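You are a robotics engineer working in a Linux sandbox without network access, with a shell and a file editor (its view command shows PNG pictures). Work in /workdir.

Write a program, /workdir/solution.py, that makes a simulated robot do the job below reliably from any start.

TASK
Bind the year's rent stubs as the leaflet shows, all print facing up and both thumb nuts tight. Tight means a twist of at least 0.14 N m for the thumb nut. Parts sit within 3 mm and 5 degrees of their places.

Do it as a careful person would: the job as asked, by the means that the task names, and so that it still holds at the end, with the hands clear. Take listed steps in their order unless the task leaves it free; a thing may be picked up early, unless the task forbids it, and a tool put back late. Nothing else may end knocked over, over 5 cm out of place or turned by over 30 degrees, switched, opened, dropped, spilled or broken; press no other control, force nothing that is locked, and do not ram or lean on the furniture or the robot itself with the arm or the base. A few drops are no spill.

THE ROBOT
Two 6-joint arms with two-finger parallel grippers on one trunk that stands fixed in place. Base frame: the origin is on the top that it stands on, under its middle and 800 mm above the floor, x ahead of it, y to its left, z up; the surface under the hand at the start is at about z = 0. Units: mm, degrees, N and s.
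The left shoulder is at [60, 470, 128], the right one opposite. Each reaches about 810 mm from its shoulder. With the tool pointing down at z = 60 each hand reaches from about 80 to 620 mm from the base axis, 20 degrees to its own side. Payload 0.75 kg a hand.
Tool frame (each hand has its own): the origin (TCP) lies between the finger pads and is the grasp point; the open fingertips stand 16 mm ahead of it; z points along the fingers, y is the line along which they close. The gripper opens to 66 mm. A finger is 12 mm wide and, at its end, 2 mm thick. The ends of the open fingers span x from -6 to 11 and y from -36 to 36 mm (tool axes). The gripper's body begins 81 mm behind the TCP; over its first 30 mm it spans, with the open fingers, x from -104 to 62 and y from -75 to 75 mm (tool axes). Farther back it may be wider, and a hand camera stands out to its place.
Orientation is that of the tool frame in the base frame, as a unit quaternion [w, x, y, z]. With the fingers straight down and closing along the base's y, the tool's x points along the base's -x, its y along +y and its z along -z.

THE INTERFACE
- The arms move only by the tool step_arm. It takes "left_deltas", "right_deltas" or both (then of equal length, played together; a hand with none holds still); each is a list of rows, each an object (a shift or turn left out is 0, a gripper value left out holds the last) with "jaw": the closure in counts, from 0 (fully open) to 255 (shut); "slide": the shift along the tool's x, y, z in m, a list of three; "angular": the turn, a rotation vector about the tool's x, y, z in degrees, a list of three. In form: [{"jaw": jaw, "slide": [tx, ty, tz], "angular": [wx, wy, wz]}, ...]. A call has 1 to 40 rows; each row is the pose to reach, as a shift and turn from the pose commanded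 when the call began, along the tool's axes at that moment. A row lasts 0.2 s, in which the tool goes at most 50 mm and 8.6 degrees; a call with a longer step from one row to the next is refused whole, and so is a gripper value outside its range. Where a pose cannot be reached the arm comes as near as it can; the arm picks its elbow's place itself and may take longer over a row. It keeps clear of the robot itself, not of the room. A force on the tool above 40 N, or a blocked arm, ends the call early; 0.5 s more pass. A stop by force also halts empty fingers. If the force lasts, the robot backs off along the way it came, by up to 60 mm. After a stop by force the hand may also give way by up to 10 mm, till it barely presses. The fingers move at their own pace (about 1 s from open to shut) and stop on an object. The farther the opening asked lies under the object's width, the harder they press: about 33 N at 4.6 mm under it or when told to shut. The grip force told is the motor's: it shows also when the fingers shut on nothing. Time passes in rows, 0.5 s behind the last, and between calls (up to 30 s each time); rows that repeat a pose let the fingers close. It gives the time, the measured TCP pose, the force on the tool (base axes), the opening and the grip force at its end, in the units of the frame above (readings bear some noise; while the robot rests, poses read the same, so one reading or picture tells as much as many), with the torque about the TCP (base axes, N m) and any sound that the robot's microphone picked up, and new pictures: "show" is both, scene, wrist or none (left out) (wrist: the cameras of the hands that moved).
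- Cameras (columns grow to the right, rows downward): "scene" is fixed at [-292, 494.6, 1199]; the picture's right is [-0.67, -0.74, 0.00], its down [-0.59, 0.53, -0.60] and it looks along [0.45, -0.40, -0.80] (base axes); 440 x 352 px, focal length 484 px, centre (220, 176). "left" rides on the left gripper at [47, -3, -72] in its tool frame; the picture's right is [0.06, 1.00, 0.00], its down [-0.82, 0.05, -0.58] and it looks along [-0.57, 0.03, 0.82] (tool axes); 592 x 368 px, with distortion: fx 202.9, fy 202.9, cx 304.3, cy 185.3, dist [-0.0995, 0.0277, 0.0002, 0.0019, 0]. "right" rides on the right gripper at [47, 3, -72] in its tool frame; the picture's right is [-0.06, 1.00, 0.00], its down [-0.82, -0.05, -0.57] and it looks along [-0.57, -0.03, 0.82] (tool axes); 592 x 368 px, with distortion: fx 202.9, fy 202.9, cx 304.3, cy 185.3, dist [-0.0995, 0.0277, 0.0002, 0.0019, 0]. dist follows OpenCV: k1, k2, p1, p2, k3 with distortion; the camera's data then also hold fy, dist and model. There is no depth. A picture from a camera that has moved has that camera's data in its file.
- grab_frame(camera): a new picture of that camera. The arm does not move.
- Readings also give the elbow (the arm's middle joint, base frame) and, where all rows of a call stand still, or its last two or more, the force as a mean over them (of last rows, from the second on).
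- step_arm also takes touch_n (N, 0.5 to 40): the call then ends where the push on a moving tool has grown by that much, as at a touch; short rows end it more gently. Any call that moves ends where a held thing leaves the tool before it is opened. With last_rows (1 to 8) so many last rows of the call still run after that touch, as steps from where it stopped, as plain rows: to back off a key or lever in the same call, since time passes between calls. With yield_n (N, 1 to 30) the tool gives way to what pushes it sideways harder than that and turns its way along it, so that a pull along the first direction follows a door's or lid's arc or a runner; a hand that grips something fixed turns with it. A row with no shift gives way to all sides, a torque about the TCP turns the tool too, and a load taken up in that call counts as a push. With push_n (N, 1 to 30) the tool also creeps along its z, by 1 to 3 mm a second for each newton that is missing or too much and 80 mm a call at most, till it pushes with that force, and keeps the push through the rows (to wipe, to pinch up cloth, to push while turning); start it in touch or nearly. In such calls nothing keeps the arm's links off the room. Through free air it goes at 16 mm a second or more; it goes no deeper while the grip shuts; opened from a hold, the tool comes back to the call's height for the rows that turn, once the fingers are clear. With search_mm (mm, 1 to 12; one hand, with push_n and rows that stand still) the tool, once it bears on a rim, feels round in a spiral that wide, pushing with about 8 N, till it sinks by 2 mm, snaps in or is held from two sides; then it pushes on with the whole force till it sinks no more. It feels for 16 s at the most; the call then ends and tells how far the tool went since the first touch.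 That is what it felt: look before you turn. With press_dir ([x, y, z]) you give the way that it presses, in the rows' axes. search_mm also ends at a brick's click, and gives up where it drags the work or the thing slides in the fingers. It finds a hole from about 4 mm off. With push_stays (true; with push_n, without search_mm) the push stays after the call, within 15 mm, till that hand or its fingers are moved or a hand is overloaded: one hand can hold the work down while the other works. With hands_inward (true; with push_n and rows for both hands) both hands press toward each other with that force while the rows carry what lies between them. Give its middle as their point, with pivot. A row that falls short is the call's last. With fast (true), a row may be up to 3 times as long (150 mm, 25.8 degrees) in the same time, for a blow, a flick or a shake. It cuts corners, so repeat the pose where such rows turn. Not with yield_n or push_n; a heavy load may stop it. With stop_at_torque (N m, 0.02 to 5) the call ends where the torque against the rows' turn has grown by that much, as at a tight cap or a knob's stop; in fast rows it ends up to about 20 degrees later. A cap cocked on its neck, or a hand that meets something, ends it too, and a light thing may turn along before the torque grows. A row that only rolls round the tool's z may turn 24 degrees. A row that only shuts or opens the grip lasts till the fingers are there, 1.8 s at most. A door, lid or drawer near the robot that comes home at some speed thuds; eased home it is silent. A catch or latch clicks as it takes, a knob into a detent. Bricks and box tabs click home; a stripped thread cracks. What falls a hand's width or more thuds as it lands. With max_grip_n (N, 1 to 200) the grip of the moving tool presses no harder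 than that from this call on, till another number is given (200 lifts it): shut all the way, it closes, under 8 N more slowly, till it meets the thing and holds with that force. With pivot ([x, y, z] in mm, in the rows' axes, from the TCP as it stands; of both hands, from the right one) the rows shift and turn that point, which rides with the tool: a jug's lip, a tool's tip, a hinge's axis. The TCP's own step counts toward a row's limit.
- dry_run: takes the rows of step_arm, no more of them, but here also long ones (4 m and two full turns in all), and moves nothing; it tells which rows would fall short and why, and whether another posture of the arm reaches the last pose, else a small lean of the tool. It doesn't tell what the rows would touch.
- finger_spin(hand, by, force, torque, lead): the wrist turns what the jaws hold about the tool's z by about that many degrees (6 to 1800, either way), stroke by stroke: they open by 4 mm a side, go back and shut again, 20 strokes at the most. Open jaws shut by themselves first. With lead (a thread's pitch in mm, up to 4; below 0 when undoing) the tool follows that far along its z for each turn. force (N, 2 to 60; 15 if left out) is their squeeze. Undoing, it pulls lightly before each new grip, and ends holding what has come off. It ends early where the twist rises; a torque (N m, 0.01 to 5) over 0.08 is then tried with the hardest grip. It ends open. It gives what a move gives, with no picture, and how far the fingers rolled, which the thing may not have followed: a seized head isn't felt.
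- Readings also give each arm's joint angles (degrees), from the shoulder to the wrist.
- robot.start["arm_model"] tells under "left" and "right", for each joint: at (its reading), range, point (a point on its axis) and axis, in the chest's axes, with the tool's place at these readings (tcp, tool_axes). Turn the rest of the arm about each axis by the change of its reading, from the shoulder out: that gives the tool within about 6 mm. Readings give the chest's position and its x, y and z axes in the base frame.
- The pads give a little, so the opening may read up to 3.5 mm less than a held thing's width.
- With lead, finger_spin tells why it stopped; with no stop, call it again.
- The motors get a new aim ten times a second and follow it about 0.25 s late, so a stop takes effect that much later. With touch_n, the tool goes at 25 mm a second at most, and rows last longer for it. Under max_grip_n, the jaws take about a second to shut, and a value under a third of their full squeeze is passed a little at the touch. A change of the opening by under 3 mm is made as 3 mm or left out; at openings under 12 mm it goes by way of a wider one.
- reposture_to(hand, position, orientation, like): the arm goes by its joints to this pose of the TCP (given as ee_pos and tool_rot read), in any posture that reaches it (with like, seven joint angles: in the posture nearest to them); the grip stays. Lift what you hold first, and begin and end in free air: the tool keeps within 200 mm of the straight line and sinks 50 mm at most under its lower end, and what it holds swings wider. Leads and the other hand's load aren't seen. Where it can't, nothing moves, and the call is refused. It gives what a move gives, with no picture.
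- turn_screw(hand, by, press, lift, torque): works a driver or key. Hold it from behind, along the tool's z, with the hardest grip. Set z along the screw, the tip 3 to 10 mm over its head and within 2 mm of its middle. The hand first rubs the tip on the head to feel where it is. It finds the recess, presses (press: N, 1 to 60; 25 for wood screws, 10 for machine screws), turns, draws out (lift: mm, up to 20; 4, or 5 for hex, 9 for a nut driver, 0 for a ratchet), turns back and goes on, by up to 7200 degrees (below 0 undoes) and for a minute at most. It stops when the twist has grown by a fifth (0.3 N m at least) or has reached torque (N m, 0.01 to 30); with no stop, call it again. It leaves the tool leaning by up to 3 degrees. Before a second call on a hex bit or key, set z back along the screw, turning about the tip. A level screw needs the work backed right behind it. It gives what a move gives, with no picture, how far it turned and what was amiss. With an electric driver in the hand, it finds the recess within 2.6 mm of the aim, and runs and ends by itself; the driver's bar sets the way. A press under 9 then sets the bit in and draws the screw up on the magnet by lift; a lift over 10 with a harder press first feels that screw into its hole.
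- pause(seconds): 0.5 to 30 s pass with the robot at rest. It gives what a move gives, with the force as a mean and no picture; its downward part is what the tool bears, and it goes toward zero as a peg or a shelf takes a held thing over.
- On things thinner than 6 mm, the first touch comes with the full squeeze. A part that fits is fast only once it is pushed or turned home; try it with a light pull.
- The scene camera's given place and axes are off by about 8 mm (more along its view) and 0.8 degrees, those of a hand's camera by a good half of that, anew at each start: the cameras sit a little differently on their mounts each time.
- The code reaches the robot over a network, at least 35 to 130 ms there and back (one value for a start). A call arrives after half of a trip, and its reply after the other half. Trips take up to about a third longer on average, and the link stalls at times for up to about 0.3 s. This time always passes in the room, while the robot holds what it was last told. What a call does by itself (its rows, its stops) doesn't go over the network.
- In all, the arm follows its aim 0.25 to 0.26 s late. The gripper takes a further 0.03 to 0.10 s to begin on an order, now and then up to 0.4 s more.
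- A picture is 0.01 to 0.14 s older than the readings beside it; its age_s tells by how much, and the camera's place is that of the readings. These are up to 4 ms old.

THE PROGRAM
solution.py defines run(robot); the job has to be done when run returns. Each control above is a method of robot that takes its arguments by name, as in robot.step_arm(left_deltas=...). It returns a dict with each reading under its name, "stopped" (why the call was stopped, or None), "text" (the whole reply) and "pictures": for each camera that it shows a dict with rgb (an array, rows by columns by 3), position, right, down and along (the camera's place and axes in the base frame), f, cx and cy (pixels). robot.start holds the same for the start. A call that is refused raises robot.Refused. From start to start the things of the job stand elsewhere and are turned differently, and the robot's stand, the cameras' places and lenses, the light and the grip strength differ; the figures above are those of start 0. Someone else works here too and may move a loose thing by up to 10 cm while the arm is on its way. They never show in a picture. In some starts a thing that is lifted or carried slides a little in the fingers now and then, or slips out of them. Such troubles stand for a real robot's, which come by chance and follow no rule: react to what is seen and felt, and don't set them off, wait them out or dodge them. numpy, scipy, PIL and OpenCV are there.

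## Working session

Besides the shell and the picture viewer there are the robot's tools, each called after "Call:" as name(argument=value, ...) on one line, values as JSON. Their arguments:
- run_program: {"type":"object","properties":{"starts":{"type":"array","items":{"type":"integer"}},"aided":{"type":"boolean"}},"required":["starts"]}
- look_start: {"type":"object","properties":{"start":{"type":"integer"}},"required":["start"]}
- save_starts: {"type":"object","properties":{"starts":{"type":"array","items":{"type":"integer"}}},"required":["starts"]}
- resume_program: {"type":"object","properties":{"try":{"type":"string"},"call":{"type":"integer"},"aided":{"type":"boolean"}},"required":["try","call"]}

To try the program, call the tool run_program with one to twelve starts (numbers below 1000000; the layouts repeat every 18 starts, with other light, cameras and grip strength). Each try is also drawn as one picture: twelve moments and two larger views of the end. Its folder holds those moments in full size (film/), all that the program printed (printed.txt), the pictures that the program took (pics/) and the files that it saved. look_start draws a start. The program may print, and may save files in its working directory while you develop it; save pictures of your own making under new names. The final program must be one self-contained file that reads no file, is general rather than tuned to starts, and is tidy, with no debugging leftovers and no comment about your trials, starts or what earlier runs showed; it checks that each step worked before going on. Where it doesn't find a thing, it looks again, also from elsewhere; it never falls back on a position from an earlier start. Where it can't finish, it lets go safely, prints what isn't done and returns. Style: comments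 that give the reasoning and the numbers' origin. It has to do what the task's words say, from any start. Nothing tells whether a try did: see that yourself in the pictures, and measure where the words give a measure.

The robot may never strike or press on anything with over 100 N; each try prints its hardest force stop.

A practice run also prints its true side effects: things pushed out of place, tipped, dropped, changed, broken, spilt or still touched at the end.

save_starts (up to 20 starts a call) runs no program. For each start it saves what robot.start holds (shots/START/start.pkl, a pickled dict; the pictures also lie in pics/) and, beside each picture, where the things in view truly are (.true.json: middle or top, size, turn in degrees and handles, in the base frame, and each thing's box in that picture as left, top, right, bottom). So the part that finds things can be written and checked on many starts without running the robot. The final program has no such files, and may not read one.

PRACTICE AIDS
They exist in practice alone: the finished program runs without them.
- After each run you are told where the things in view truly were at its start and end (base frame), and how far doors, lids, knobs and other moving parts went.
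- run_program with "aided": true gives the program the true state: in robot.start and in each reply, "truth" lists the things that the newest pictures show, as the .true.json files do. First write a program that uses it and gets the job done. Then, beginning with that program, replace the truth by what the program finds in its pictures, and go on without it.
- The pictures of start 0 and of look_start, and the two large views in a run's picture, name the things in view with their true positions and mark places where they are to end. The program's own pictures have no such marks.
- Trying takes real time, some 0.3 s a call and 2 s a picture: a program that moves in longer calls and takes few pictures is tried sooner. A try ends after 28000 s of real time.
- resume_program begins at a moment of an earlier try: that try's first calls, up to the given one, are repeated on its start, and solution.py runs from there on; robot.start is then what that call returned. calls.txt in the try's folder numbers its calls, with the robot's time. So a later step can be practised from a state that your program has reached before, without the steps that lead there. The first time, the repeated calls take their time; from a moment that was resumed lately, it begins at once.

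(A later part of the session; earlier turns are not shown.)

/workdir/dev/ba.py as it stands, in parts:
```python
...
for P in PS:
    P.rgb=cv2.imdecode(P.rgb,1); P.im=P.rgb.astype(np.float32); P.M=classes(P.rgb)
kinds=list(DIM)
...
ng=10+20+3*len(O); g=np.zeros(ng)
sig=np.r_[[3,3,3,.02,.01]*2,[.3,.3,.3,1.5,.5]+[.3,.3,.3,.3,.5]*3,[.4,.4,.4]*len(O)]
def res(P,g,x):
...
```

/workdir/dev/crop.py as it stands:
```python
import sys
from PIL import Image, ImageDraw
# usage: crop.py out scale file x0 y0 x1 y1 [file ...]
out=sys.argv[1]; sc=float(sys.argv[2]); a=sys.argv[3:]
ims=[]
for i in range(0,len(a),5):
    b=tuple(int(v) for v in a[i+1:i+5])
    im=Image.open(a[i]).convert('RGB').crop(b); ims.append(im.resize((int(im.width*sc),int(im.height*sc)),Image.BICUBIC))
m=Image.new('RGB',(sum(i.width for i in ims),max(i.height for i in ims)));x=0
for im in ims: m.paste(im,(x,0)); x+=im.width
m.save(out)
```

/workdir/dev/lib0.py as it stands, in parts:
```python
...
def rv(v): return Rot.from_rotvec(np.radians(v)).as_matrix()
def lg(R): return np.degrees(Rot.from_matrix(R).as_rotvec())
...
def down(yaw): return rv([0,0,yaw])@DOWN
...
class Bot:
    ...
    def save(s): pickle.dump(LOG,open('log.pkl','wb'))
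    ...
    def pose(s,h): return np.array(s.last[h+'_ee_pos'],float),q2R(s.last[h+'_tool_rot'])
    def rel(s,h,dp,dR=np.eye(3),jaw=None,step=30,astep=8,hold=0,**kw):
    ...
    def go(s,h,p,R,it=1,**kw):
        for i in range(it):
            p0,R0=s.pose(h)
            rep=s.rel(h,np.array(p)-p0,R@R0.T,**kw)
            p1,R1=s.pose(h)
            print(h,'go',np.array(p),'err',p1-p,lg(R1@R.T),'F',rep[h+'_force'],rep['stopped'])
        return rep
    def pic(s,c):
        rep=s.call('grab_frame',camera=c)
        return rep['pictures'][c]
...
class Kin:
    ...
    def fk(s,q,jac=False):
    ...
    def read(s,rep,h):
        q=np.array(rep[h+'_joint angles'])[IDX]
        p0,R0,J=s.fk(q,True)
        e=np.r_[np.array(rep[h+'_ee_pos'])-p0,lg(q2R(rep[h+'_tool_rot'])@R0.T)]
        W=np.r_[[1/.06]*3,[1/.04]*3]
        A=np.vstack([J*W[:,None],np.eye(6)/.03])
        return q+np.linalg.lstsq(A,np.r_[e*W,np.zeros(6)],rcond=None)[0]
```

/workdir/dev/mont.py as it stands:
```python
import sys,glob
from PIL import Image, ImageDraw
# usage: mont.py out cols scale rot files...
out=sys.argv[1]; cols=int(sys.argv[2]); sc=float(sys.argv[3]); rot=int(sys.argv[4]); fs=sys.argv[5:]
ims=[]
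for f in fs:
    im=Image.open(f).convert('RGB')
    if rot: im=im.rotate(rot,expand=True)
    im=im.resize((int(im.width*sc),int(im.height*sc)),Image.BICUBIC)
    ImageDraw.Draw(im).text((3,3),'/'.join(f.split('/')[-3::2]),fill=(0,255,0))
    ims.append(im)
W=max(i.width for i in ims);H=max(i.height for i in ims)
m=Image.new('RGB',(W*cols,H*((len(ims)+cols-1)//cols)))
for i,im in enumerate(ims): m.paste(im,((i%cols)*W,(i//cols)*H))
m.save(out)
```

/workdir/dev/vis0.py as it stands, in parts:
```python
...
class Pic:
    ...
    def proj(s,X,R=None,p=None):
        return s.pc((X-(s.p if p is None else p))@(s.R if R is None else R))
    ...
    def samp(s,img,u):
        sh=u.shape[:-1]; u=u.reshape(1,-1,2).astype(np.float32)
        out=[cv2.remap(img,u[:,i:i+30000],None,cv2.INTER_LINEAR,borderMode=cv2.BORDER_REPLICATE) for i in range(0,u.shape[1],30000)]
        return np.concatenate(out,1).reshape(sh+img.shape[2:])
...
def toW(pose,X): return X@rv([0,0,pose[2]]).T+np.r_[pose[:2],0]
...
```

```bash
cd /workdir; sed -i 's/P.im=P.rgb.astype(np.float32)/P.im=((P.rgb\/255.)**2.2*255).astype(np.float32)/' dev/ba.py; export OMP_NUM_THREADS=1; sed -i 's/\[3,3,3,.02,.01\]/[.01,.01,.01,1e-5,1e-5]/' dev/ba.py;  (python3 dev/ba.py 006_start0 > /tmp/a.txt & python3 dev/ba.py 006_start16 > /tmp/b.txt; wait); grep -hE "^(3|back|block|div|cover)" /tmp/a.txt /tmp/b.txt
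cat > dev/kinfit.py <<'EOF'
import sys; sys.path.insert(0,'dev')
from vis0 import *
from scipy.optimize import least_squares
for run in ('006_start0','006_start16'):
  O,PS,st=pickle.load(open(f'dev/ba_{run}.pkl','rb'))
  for h in ('left','right'):
    K=Kin(st,h); D=[]
    for P in PS:
        if P.h!=h: continue
        q=K.read(P.rep,h); p,R,J=K.fk(q,True)
        C=np.linalg.inv(P.H)*.5+np.diag([.3**2]*3+[.08**2]*3)
        D.append((q,R.T@(P.p0-p),R.T@P.R0,P,np.linalg.cholesky(np.linalg.inv(C)).T,J))
    mp=np.mean([d[1] for d in D],0); mR=Rot.from_matrix([d[2] for d in D]).mean().as_matrix()
    def resid(x,raw=False):
        out=[]
        for q,_,_,P,W,J in D:
            s2=np.sin(np.radians(q[1]+11.3)); s4=np.sin(np.radians(q[1]+q[2])); s6=np.sin(np.radians(q[1]+q[2]+q[4]))
            dq=x[:6]+np.array([0,x[12]*(s2+.6*s4),x[13]*s4,0,x[14]*s6,0])+x[21:27]*(q-[55,15,80,0,80,90])/57.3
            p,R=K.fk(q+dq); A=rv([0,0,q[0]*(-1 if h=='left' else 1)])
            p=p+A@x[15:18]+np.r_[x[18:20],0]
            e=np.r_[P.p-(p+R@(mp+x[6:9])),lg(P.R@(R@rv(x[9:12])@mR).T)]
            out.append(e if raw else W@e)
        return np.array(out) if raw else np.concatenate(out)
    for name,sg in (('off+mount',[3]*6+[6]*3+[.5]*3+[0]*15),('+sag',[3]*6+[6]*3+[.5]*3+[2]*3+[0]*12),('+shift',[3]*6+[6]*3+[.5]*3+[2]*3+[10]*3+[0]*9),('+base',[3]*6+[6]*3+[.5]*3+[2]*3+[0,0,10,10,10]+[0]*7),('base nosag',[3]*6+[6]*3+[.5]*3+[0]*3+[0,0,10,10,10]+[0]*7),('all',[3]*6+[6]*3+[.5]*3+[2]*3+[10]*5+[0]+[1]*6)):
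        sg=np.array(sg,float); on=sg>0
        def f(y):
            x=np.zeros(27); x[on]=y; return np.r_[resid(x),y/sg[on]]
        r=least_squares(f,np.zeros(on.sum()),loss='soft_l1',f_scale=2); x=np.zeros(27); x[on]=r.x; E=resid(x,True)
        print(run,h,name,'cost %.0f'%r.cost,'med',np.median(np.abs(E),0))
        if name in('+base','all'): print('    ',x)
EOF
python3 dev/kinfit.py | sed 's/  */ /g'
```

```text
3 0.14077199985950276
back [-0.294 -0.05   1.428  0.422 -0.238] [0.198 0.132 0.218 0.239 0.068]
block [ 0.011  0.353  0.024 -0.346 -0.509] [0.196 0.172 0.21  0.215 0.127]
divider [ 0.156  0.352  0.14  -1.302 -0.101] [0.278 0.097 0.156 0.173 0.035]
cover [-0.208 -0.035  0.596 -0.556 -0.188] [0.178 0.134 0.199 0.197 0.071]
3 0.12461234680452046
back [-0.377 -0.158  1.409  0.339 -0.157] [0.193 0.131 0.214 0.243 0.07 ]
block [ 0.122  0.281  0.414 -0.558 -0.32 ] [0.185 0.145 0.209 0.21  0.125]
divider [ 0.169  0.255  0.04  -1.446 -0.099] [0.277 0.095 0.155 0.166 0.033]
cover [ 0.237  0.047  0.536 -0.409 -0.266] [0.172 0.146 0.216 0.218 0.083]Traceback (most recent call last):
  File "/workdir/dev/kinfit.py", line 12, in <module>
    D.append((q,R.T@(P.p0-p),R.T@P.R0,P,np.linalg.cholesky(np.linalg.inv(C)).T,J))
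                                        ~~~~~~~~~~~~~~~~~~^^^^^^^^^^^^^^^^^^
    r = gufunc(a, signature=signature)
    raise LinAlgError("Matrix is not positive definite")
numpy.linalg.LinAlgError: Matrix is not positive definite
```

```bash
cd /workdir; export OMP_NUM_THREADS=1; sed -i 's/np.linalg.inv(P.H)\*.5/np.linalg.inv(P.H+1e-4*np.eye(6))*.5/' dev/kinfit.py; python3 dev/kinfit.py | sed 's/  */ /g'
```

```text
006_start0 left off+mount cost 3704562 med [0.83 0.58 0.41 0.12 0.23 0.1 ]
006_start0 left +sag cost 3704557 med [0.95 0.65 0.29 0.12 0.24 0.1 ]
006_start0 left +shift cost 3704556 med [0.89 0.61 0.31 0.12 0.24 0.1 ]
006_start0 left +base cost 3704556 med [0.92 0.62 0.3 0.13 0.24 0.1 ]
 [-0.04 -0.52 -0.85 0.37 0.49 4.29 -6.34 0.1 1.83 -0.87 0.35 -0.1 -0.1 0.71 0.15 0. 0. -3.78 0.44 -0.06 0. 0. 0. 0. 0. 0.
 0. ]
006_start0 left base nosag cost 3704557 med [0.9 0.67 0.34 0.13 0.23 0.1 ]
006_start0 left all cost 3704551 med [0.89 0.53 0.27 0.09 0.24 0.08]
 [-0.1 -1.44 -0.93 0.39 0.64 4.23 -6.35 0.05 -0.33 -0.88 0.35 -0.1 0.76 0.67 -0.37 1.81 -1.43 -6.8 0.29 1.99 0. -0.2 -0.62 0.11 0.54 -0.1
 0.01]
006_start0 right off+mount cost 225 med [1.28 0.94 0.89 0.13 0.3 0.05]
006_start0 right +sag cost 118 med [0.94 0.76 0.34 0.16 0.2 0.07]
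006_start0 right +shift cost 75 med [0.54 0.44 0.33 0.08 0.12 0.07]
006_start0 right +base cost 90 med [0.62 0.55 0.32 0.09 0.16 0.06]
 [-1.18 -0.17 -0.39 3.18 -0.36 4.6 5.24 -0.75 -0.71 -0.12 -0.35 0.11 0.21 0.34 0.05 0. 0. 0.01 -2.88 -2.18 0. 0. 0. 0. 0. 0.
 0. ]
006_start0 right base nosag cost 96 med [0.56 0.57 0.3 0.08 0.12 0.06]
006_start0 right all cost 69 med [0.53 0.38 0.41 0.09 0.12 0.05]
 [-0.98 0.25 -0.76 3.15 -0.69 4.78 5.43 -0.72 -3.24 -0.11 -0.39 0.11 0.15 0.62 -0.47 -5.37 2.38 -0.28 2.28 -1.07 0. 0.2 0.03 0.22 0.77 0.08
 0.02]
006_start16 left off+mount cost 330 med [0.9 1.07 0.89 0.29 0.31 0.08]
006_start16 left +sag cost 265 med [0.9 0.99 0.58 0.15 0.27 0.08]
006_start16 left +shift cost 232 med [0.75 1.13 0.49 0.24 0.26 0.08]
006_start16 left +base cost 208 med [0.72 1.18 0.39 0.3 0.21 0.08]
 [-0.31 -0.27 -0.4 0.19 2.8 -0.43 -0.13 1.64 1.21 -0.32 0.56 0. -0.04 0.3 -0.53 0. 0. -4.78 8.16 -0.44 0. 0. 0. 0. 0. 0.
 0. ]
006_start16 left base nosag cost 209 med [0.69 1.19 0.37 0.3 0.22 0.08]
006_start16 left all cost 207 med [0.78 1.17 0.38 0.28 0.21 0.09]
 [-0.3 -0.35 -0.17 0.19 2.81 -0.43 -0.16 1.61 1.32 -0.33 0.56 0. -0.02 0.11 -0.65 0.1 0.46 -5. 7.88 -0.79 0. -0.03 -0.09 -0.12 -0.04 -0.16
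 0.01]
006_start16 right off+mount cost 62 med [0.24 0.28 0.36 0.07 0.1 0.07]
006_start16 right +sag cost 60 med [0.26 0.27 0.24 0.07 0.09 0.07]
006_start16 right +shift cost 51 med [0.28 0.27 0.23 0.06 0.09 0.07]
006_start16 right +base cost 51 med [0.29 0.39 0.24 0.06 0.1 0.07]
 [-0. 0.25 0.29 -0.5 0.53 1.31 -0.23 3.01 -2.18 0.32 0.16 0.02 0.14 -0.62 0.46 0. 0. 0.85 -0.42 1.17 0. 0. 0. 0. 0. 0.
 0. ]
006_start16 right base nosag cost 54 med [0.28 0.35 0.36 0.06 0.09 0.07]
006_start16 right all cost 41 med [0.25 0.29 0.25 0.06 0.07 0.04]
 [ 0.17 0.72 -0.24 -0.54 0.47 1.45 -0.19 3.01 -3.45 0.32 0.16 0.02 -0.24 -0.1 0.26 -4.63 0.53 0.25 3.55 3.43 0. 0.36 0.4 0.15 0.32 0.04
 0.01]
```

```bash
cd /workdir; cat > dev/t.py <<'EOF'
import sys; sys.path.insert(0,'dev')
from vis0 import *
O,PS,st=pickle.load(open(f'dev/ba_006_start16.pkl','rb'))
for P in PS: P.rgb=cv2.imdecode(P.rgb,1)
ZT={'back':4.5,'block':18.7,'divider':16.2,'cover':17.7}
tiles=[]; S=4
gx,gy=np.meshgrid(np.arange(-80,80,1/S),np.arange(38,-38,-1/S))
for o in O:
    X=toW(o['pose'],np.stack([gx,gy,0*gx+ZT[o['kind']]],-1)); best=[]
    for P in PS:
        m=[m for a,m in P.ms if a is o]
        if m and len(m[0]['X'])>(40 if o['kind']!='back' else 70): best.append((np.linalg.norm(P.p-X[150,320]),P))
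    best.sort(key=lambda a:a[0])
    ims=[P.samp(P.rgb.astype(np.float32),P.proj(X)) for d,P in best[:3]]
    if not ims: continue
    im=np.median(ims,0).astype(np.uint8)
    if o['kind']!='back':
        g=im.astype(float).max(2)
        for sx in (-40,40):
            r=np.hypot(gx-sx,gy-16); bg=np.median(g[(r>5.5)&(r<7)]); lo=np.percentile(g[r<3],30); w=(g<(bg+lo)/2)&(r<6)
            print(o['kind'],o['col'],'hole %.2f %.2f d %.2f'%(gx[w].mean(),gy[w].mean(),2*np.sqrt(w.sum()/np.pi)/S))
    for x in range(-80,80,10): cv2.line(im,((x+80)*S,0),((x+80)*S,8),(0,0,0))
    for y in range(-30,40,10): cv2.line(im,(0,(38-y)*S),(8,(38-y)*S),(0,0,0))
    tiles.append(im)
while len(tiles)%2: tiles.append(tiles[0]*0)
cv2.imwrite('pics/a.png',np.vstack([np.hstack(tiles[i:i+2]) for i in range(0,len(tiles),2)])[...,::-1])
EOF
python3 dev/t.py
```

```text
block red hole -39.31 15.27 d 6.70
block red hole 39.80 14.63 d 6.66
divider red hole -40.18 14.68 d 6.45
divider red hole 39.74 14.68 d 6.54
block yellow hole -39.39 14.51 d 6.36
block yellow hole 39.99 14.55 d 6.31
divider yellow hole -39.75 14.84 d 6.30
divider yellow hole 40.04 14.75 d 6.23
block green hole -40.24 14.46 d 6.26
block green hole 41.04 15.71 d 6.96
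divider green hole -39.57 16.28 d 7.74
divider green hole 39.81 14.57 d 6.36
block blue hole -39.90 14.89 d 6.16
block blue hole 40.13 14.76 d 6.24
divider blue hole -40.31 14.89 d 6.59
divider blue hole 39.84 14.96 d 6.72
cover red hole -39.57 15.01 d 6.10
cover red hole 40.19 15.08 d 6.51
```

View /workdir/pics/a.png

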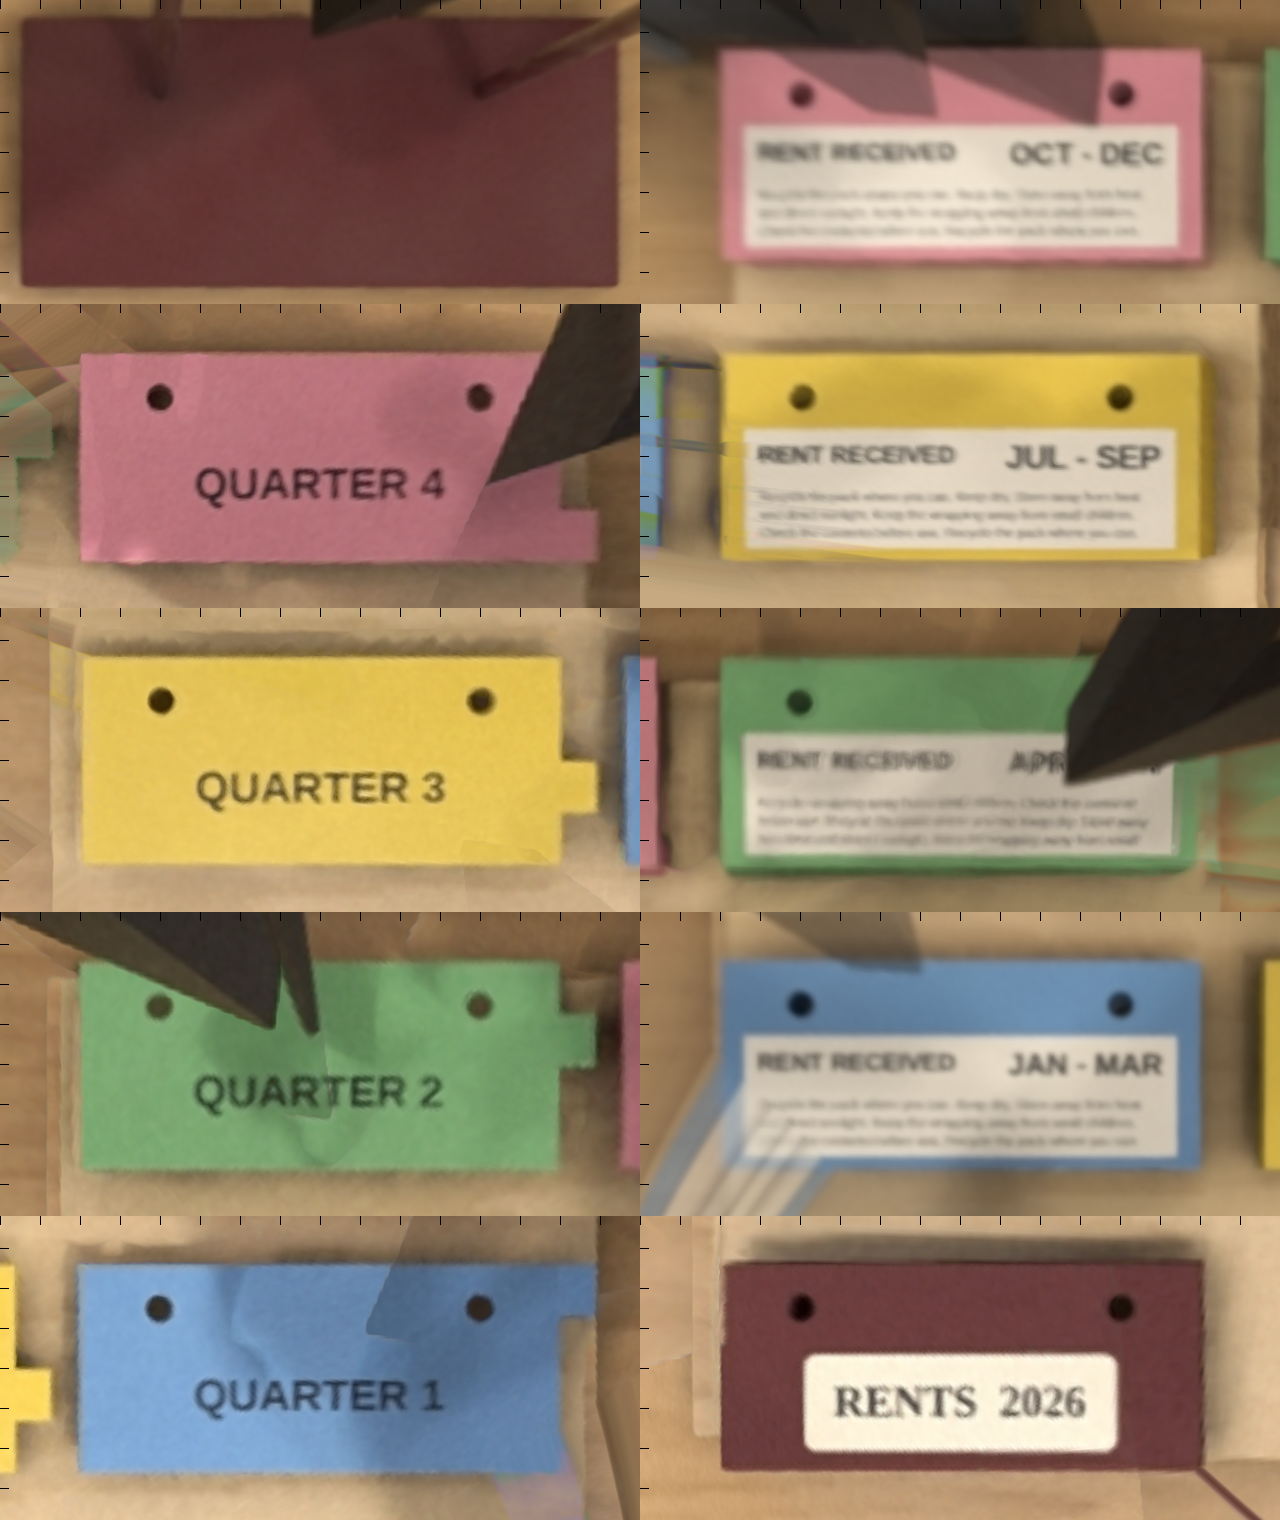

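```bash
cd /workdir
cat > dev/t.py <<'EOF'
import json, numpy as np
for i in range(18):
    t={}
    for c in ('scene','left','right'):
        for x in json.load(open(f'shots/{i}/pics/000_{c}.true.json'))['things']: t[(x['name'],tuple(x['centre']))]=x
    T=list(t.values()); lf=[x for x in T if x['name']=='binder leaflet']
    oth=[(x['name'],x['centre'],x.get('size')) for x in T if x['name'].split()[-1] not in ('back','block','divider','cover','bar','nut','board','leaflet','riser')]
    if not lf: print(i,'no leaflet',oth); continue
    lf=lf[0]; a=np.radians(lf['yaw']+90); n=np.array([np.cos(a),np.sin(a)]); s=np.array([-n[1],n[0]]); c=np.array(lf['centre'][:2])-19*n
    out=[]
    for x in T:
        if x['name'] in ('stub block','divider'):
            d=np.array(x['centre'][:2])-c
            if -d@n-110<125: out.append('%s gap %d side %d'%(x['name'][-5:],-d@n-110,abs(d@s)-250))
    print(i,'; '.join(out),oth)
EOF
python3 dev/t.py
```

```text
0 block gap 105 side 73; block gap 106 side -62 []
1 block gap 103 side 34; vider gap 60 side 110; block gap 97 side -102; vider gap 71 side -26 []
2 block gap 60 side 50; block gap 67 side -85; vider gap 108 side -35 []
3 block gap 103 side 33; vider gap 100 side 90; block gap 100 side -102; vider gap 114 side -45 []
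4 block gap 104 side 37; vider gap 105 side 80; block gap 105 side -98; vider gap 119 side -55 []
5 vider gap 69 side 90; block gap 118 side -108; vider gap 92 side -44 []
6 block gap 102 side 59; block gap 106 side -77 [('punch lever', [652.0, 491.0, 288.0], None)]
7 no leaflet [('postage label printer print button', [571.0, -386.0, 97.0], None)]
8 block gap 70 side 49; vider gap 94 side 90; block gap 73 side -85; vider gap 107 side -45 []
9 block gap 81 side 35; vider gap 69 side 114; block gap 80 side -101; vider gap 61 side -21 []
10 block gap 111 side 34; vider gap 88 side 115; block gap 106 side -101; vider gap 90 side -20 []
11 block gap 94 side 71; vider gap 79 side 63; block gap 97 side -64; vider gap 100 side -70 []
12 block gap 96 side 62; vider gap 123 side 68; block gap 102 side -73 []
13 vider gap 75 side 135; block gap 121 side -121; vider gap 83 side 0 []
14 block gap 47 side 68; vider gap 56 side 75; block gap 49 side -67; vider gap 55 side -60 []
15 block gap 111 side 45; vider gap 79 side 97; block gap 99 side -90; vider gap 80 side -38 []
16 block gap 75 side 79; vider gap 116 side 44; block gap 85 side -56; vider gap 111 side -90 []
17 block gap 75 side 74; vider gap 71 side 53; block gap 76 side -61; vider gap 83 side -80 []
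```

```bash
cd /workdir; python3 dev/crop.py pics/a.png 4.5 shots/14/pics/000_scene.png 60 50 310 230 shots/2/pics/000_scene.png 150 20 250 130
```

```text
(no output)
```

View /workdir/pics/a.png

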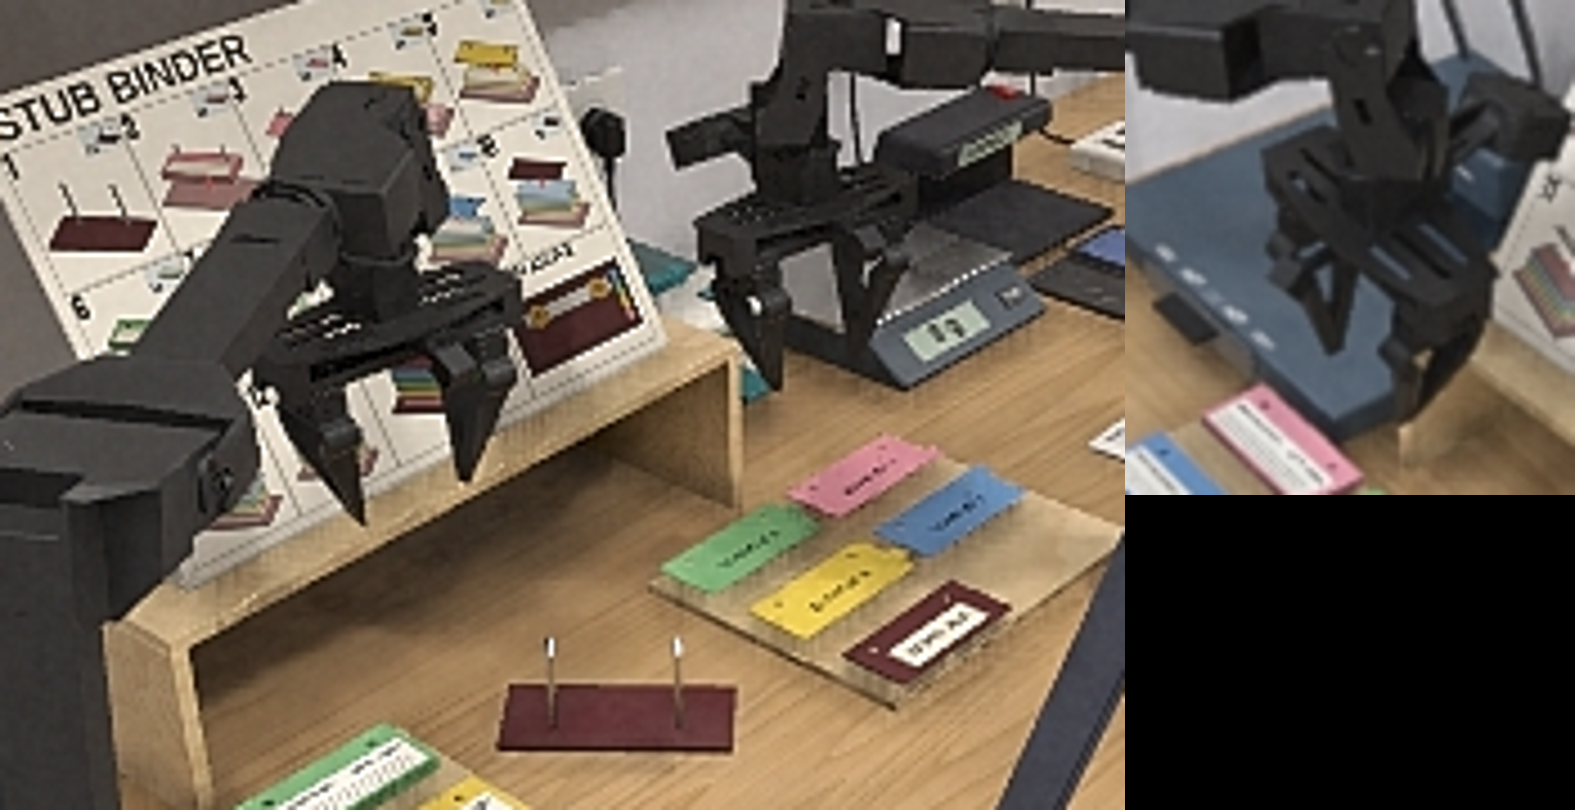

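```bash
cd /workdir
cat > dev/e5.py <<'EOF'
def run(robot):
    b=Bot(robot); h='left'
    def txt(): print('   ',' | '.join(l for l in b.last['text'].split('\n') if not l.startswith(('left_','right_','chest','time')) and 'allow a turn' not in l), b.last[h+'_width'], b.last[h+'_finger_force'])
    b.go('right',[250,-300,200],down(-90))
    for j in (20,40,60,100,150,200,230,255):
        b.rel(h,[0,0,0],jaw=j); print(j,b.last['left_width'],b.last['left_finger_force'],b.last['time_s'])
    b.go(h,[180,242,60],down(-90)); b.go(h,[180,242,21],down(-90),it=3); b.pic(h)
    b.rel(h,[30,0,0],step=3,touch_n=14); txt(); print(b.pose(h)[0],b.last['left_force']); b.pic(h)
    b.rel(h,[-10,0,0]); b.rel(h,[0,0,120],jaw=60)
    # binder by a post
    P=np.array([264,-3])+rv([0,0,-99])[:2,:2]@[-40,15]
    b.go(h,[*P,130],down(-99)); b.go(h,[*P,40],down(-99),it=3); b.pic(h)
    b.rel(h,[0,0,0],jaw=255,max_grip_n=15); txt(); b.pic(h)
    b.rel(h,[0,0,15]); b.pic(h); txt(); b.pic('scene')
    b.go(h,[215,35,52],down(-99+60),step=10,astep=5); b.pic(h); txt()
    b.go(h,[215,35,40],down(-99+60),it=2)
    b.rel(h,[0,0,0],jaw=60); txt(); b.rel(h,[0,0,100]); b.pic(h); b.go(h,[250,300,200],down(-90))
    h='right'
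    for P,g in (([290.5,-190.5],4),([276.5,-325.5],10),([373.5,-199.5],30)):
        b.go(h,[*P,60],rv([-2.5,-1.8,0])@down(-96+7),it=2); b.pic(h)
        b.go(h,[*P,24],rv([-2.5,-1.8,0])@down(-96+7),it=3,step=8); b.pic(h)
        b.rel(h,[0,0,0],jaw=255,max_grip_n=g); txt(); b.pic(h)
        b.rel(h,[0,0,0],hold=4); txt()
        b.rel(h,[0,0,40]); txt(); b.pic(h)
        b.go(h,[*P,26],rv([-2.5,-1.8,0])@down(-96+7),it=2,step=8)
        b.rel(h,[0,0,0],jaw=0); txt(); b.rel(h,[0,0,40])
    b.save()
EOF
cat dev/lib0.py dev/e5.py > solution.py
```

```text
(no output)
```

Call:
run_program(starts=[0], aided=true)

```text
start 0: the program ran to its end; ended at 90 s after 84 calls; force stops 0; side effects: none; picture: runs/007_start0/film.png
truly, at the start (base frame, mm): binder back middle [264.0, -3.0, 37.0], turned -99.0 degrees; stub block middle [391.0, 313.0, 14.0], turned -89.0 degrees; divider middle [358.0, -339.0, 16.0], turned -96.0 degrees; stub block middle [309.0, 176.0, 14.0], turned -89.0 degrees; divider middle [290.0, -195.0, 16.0], turned -96.0 degrees; stub block middle [392.0, 177.0, 14.0], turned -89.0 degrees; divider middle [373.0, -204.0, 16.0], turned -96.0 degrees; stub block middle [308.0, 312.0, 14.0], turned -89.0 degrees; divider middle [276.0, -330.0, 16.0], turned -96.0 degrees; binder cover middle [208.0, -181.0, 17.0], turned -96.0 degrees; clamp bar middle [225.0, 312.0, 17.0], turned -89.0 degrees; thumb nut middle [223.0, 225.0, 15.0], turned 172.0 degrees; thumb nut middle [226.0, 157.0, 15.0], turned -89.0 degrees; divider board middle [283.0, -260.0, 8.0], turned -96.0 degrees; stub board middle [308.0, 242.0, 8.0], turned -89.0 degrees; binder leaflet middle [631.0, -6.0, 268.0], turned -89.0 degrees
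truly, at the end (base frame, mm): binder back middle [223.0, -7.0, 37.0], turned -55.0 degrees; stub block middle [397.0, 314.0, 14.0], turned -89.0 degrees; divider middle [358.0, -339.0, 16.0], turned -96.0 degrees; stub block middle [317.0, 177.0, 14.0], turned -89.0 degrees; divider middle [287.0, -196.0, 16.0], turned -97.0 degrees; stub block middle [400.0, 178.0, 14.0], turned -89.0 degrees; divider middle [370.0, -205.0, 16.0], turned -96.0 degrees; stub block middle [314.0, 313.0, 14.0], turned -89.0 degrees; divider middle [274.0, -329.0, 16.0], turned -97.0 degrees; binder cover middle [209.0, -181.0, 17.0], turned -96.0 degrees; clamp bar middle [232.0, 312.0, 17.0], turned -89.0 degrees; thumb nut middle [230.0, 225.0, 15.0], turned 173.0 degrees; thumb nut middle [234.0, 157.0, 15.0], turned -89.0 degrees; divider board middle [284.0, -260.0, 8.0], turned -96.0 degrees; stub board middle [316.0, 243.0, 8.0], turned -89.0 degrees; postage label printer print button middle [581.0, -366.0, 97.0], slid to -0.0 (shut 0.0, open 2.0)
truly, parts that move: postage label printer print button slides from 0 (shut) to 2 (open) mm: -0 at the start, -0 to -0 on the way, -0 at the end
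.5  1.6] [-0.15 -0.43 -0.52] F [2.5, -7.2, -4.2] None
     4.5 15.9
left go [215  35  40] err [ 0.9 -1.9  7. ] [-1.02 -0.49 -0.15] F [2.1, -5.4, -1.9] None
left go [215  35  40] err [ 0.7 -1.6  6.8] [-0.84 -0.31  0.21] F [-0.1, 0.0, 1.2] None
     51.0 0.0
left go [250 300 200] err [-0.6 -2.1  7.9] [-1.62 -0.49  0.49] F [4.2, -5.1, 2.0] None
right go [ 290.5 -190.5   60. ] err [ 2.6 -8.  -1.7] [-0.3  -0.11 -1.08] F [-3.5, -5.2, 0.9] None
right go [ 290.5 -190.5   60. ] err [0.9 0.7 0.2] [ 0.25 -0.17 -0.34] F [-3.2, -7.2, -0.8] None
right go [ 290.5 -190.5   24. ] err [2.3 4.4 6.5] [ 0.65 -0.56  0.16] F [1.7, 0.0, 3.4] None
right go [ 290.5 -190.5   24. ] err [0.2 2.1 0.5] [0.08 0.   0.3 ] F [2.0, 0.3, 5.4] None
right go [ 290.5 -190.5   24. ] err [0.2 2.1 0.4] [ 0.08 -0.16  0.3 ] F [3.2, 5.0, 10.2] None
     51.8 3.3
     51.8 3.6
     51.8 2.8
right go [ 290.5 -190.5   26. ] err [ 4.   7.3 12.1] [ 1.39 -1.12  0.34] F [0.4, 0.0, 2.6] None
right go [ 290.5 -190.5   26. ] err [-0.4  0.5  0.2] [0.08 0.   0.3 ] F [0.2, 2.5, 2.3] None
     65.8 0.0
right go [ 276.5 -325.5   60. ] err [4.9 4.  5.2] [ 0.9  -0.32 -0.17] F [3.6, 4.5, 0.3] None
right go [ 276.5 -325.5   60. ] err [ 0.5 -0.5  1.2] [ 0.25 -0.   -0.02] F [4.1, 2.8, 0.6] None
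right go [ 276.5 -325.5   24. ] err [1.6 0.6 2.1] [ 0.5  -0.41 -0.25] F [1.6, 0.9, 3.8] None
right go [ 276.5 -325.5   24. ] err [0.6 0.  1. ] [ 0.41 -0.33 -0.18] F [0.4, -1.7, 8.7] None
right go [ 276.5 -325.5   24. ] err [0.6 0.2 1.2] [-0.07 -0.33 -0.18] F [0.4, -1.5, 9.7] None
     51.5 9.2
     51.5 8.8
     51.4 9.3
right go [ 276.5 -325.5   26. ] err [5.4 5.5 7.1] [ 0.82 -1.21  0.26] F [0.5, 2.4, 2.0] None
right go [ 276.5 -325.5   26. ] err [1.1 1.1 0.2] [ 0.   -0.24  0.3 ] F [0.9, 0.5, 2.8] None
     65.9 0.1
right go [ 373.5 -199.5   60. ] err [ 0.3 -2.8  7.7] [ 0.17 -0.41 -0.18] F [-4.8, -5.6, -1.4] None
right go [ 373.5 -199.5   60. ] err [ 1.1  0.6 -0.3] [ 0.01 -0.25 -0.02] F [-4.4, -5.2, -0.7] None
right go [ 373.5 -199.5   24. ] err [3.6 4.  3.6] [ 0.57 -0.64  0.32] F [0.5, 1.7, 2.9] None
right go [ 373.5 -199.5   24. ] err [1.4 2.2 0.5] [ 0.16 -0.08  0.06] F [2.1, 0.8, 4.4] None
right go [ 373.5 -199.5   24. ] err [1.2 2.1 0.5] [ 0.25 -0.16 -0.02] F [7.2, 6.8, 7.1] None
     50.9 33.1
     50.9 32.7
     50.9 32.9
right go [ 373.5 -199.5   26. ] err [ 4.7  5.2 15.5] [ 1.14 -1.36  0.43] F [0.4, 0.3, 3.0] None
right go [ 373.5 -199.5   26. ] err [-0.5  0.4 -0.3] [ 0.16 -0.08  0.3 ] F [0.9, 0.3, 2.8] None
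     65.8 0.1
```

```bash
cd /workdir; R=$(ls -d runs/* | tail -1); head -42 $R/printed.txt | sed 's/  */ /g'; python3 dev/mont.py pics/a.png 4 0.65 0 $(ls $R/pics/*.png | tail -n +4)
```

```text
right go [ 250 -300 200] err [-0.1 3.8 0.5] [0.24 0.24 0.89] F [4.1, 5.1, 2.0] None
20 61.0 0.1 4.0
40 56.0 0.1 5.1
60 49.9 0.1 5.9
100 40.0 0.1 6.9
150 27.0 0.1 8.0
200 14.1 0.0 9.0
230 6.1 0.0 10.0
255 0.0 25.5 11.0
left go [180 242 60] err [ 4. -2.3 0. ] [-0.08 -0.57 0.81] F [3.6, -5.1, -1.9] None
left go [180 242 21] err [ 1.3 -2.6 4.9] [-0.89 -0.57 -0.49] F [0.8, -0.3, 3.0] None
left go [180 242 21] err [-0.8 0.1 -0.7] [-0.24 0.08 -0.4 ] F [0.3, -0.5, 2.3] None
left go [180 242 21] err [-1.2 1.5 -1. ] [ 0.32 0.32 -0.32] F [-0.3, 0.6, 1.3] None
 0.0 25.6
[202.3 247.2 17.1] [-8.5, 4.8, 2.0]
left go [285.07 34.16 130. ] err [4.23 2.54 9.3 ] [-0.27 -0.38 1.13] F [-5.1, 10.3, -2.4] None
left go [285.07 34.16 40. ] err [ 3.03 -5.76 5.5 ] [-0.85 -0.42 -0.08] F [1.6, -2.5, 2.3] None
left go [285.07 34.16 40. ] err [-0.47 -0.56 -1.4 ] [ 0.1 0.24 -0.08] F [1.0, -1.4, 1.8] None
left go [285.07 34.16 40. ] err [-0.17 0.14 -1.9 ] [ 0.32 -0.03 -0.33] F [2.2, -3.1, 1.2] None
 4.3 17.4
 4.5 17.0
left go [215 35 52] err [ 1.8 -1.5 1.6] [-0.15 -0.43 -0.52] F [2.5, -7.2, -4.2] None
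 4.5 15.9
left go [215 35 40] err [ 0.9 -1.9 7. ] [-1.02 -0.49 -0.15] F [2.1, -5.4, -1.9] None
left go [215 35 40] err [ 0.7 -1.6 6.8] [-0.84 -0.31 0.21] F [-0.1, 0.0, 1.2] None
 51.0 0.0
left go [250 300 200] err [-0.6 -2.1 7.9] [-1.62 -0.49 0.49] F [4.2, -5.1, 2.0] None
right go [ 290.5 -190.5 60. ] err [ 2.6 -8. -1.7] [-0.3 -0.11 -1.08] F [-3.5, -5.2, 0.9] None
right go [ 290.5 -190.5 60. ] err [0.9 0.7 0.2] [ 0.25 -0.17 -0.34] F [-3.2, -7.2, -0.8] None
right go [ 290.5 -190.5 24. ] err [2.3 4.4 6.5] [ 0.65 -0.56 0.16] F [1.7, 0.0, 3.4] None
right go [ 290.5 -190.5 24. ] err [0.2 2.1 0.5] [0.08 0. 0.3 ] F [2.0, 0.3, 5.4] None
right go [ 290.5 -190.5 24. ] err [0.2 2.1 0.4] [ 0.08 -0.16 0.3 ] F [3.2, 5.0, 10.2] None
 51.8 3.3
 51.8 3.6
 51.8 2.8
right go [ 290.5 -190.5 26. ] err [ 4. 7.3 12.1] [ 1.39 -1.12 0.34] F [0.4, 0.0, 2.6] None
right go [ 290.5 -190.5 26. ] err [-0.4 0.5 0.2] [0.08 0. 0.3 ] F [0.2, 2.5, 2.3] None
 65.8 0.0
right go [ 276.5 -325.5 60. ] err [4.9 4. 5.2] [ 0.9 -0.32 -0.17] F [3.6, 4.5, 0.3] None
right go [ 276.5 -325.5 60. ] err [ 0.5 -0.5 1.2] [ 0.25 -0. -0.02] F [4.1, 2.8, 0.6] None
right go [ 276.5 -325.5 24. ] err [1.6 0.6 2.1] [ 0.5 -0.41 -0.25] F [1.6, 0.9, 3.8] None
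right go [ 276.5 -325.5 24. ] err [0.6 0. 1. ] [ 0.41 -0.33 -0.18] F [0.4, -1.7, 8.7] None
```

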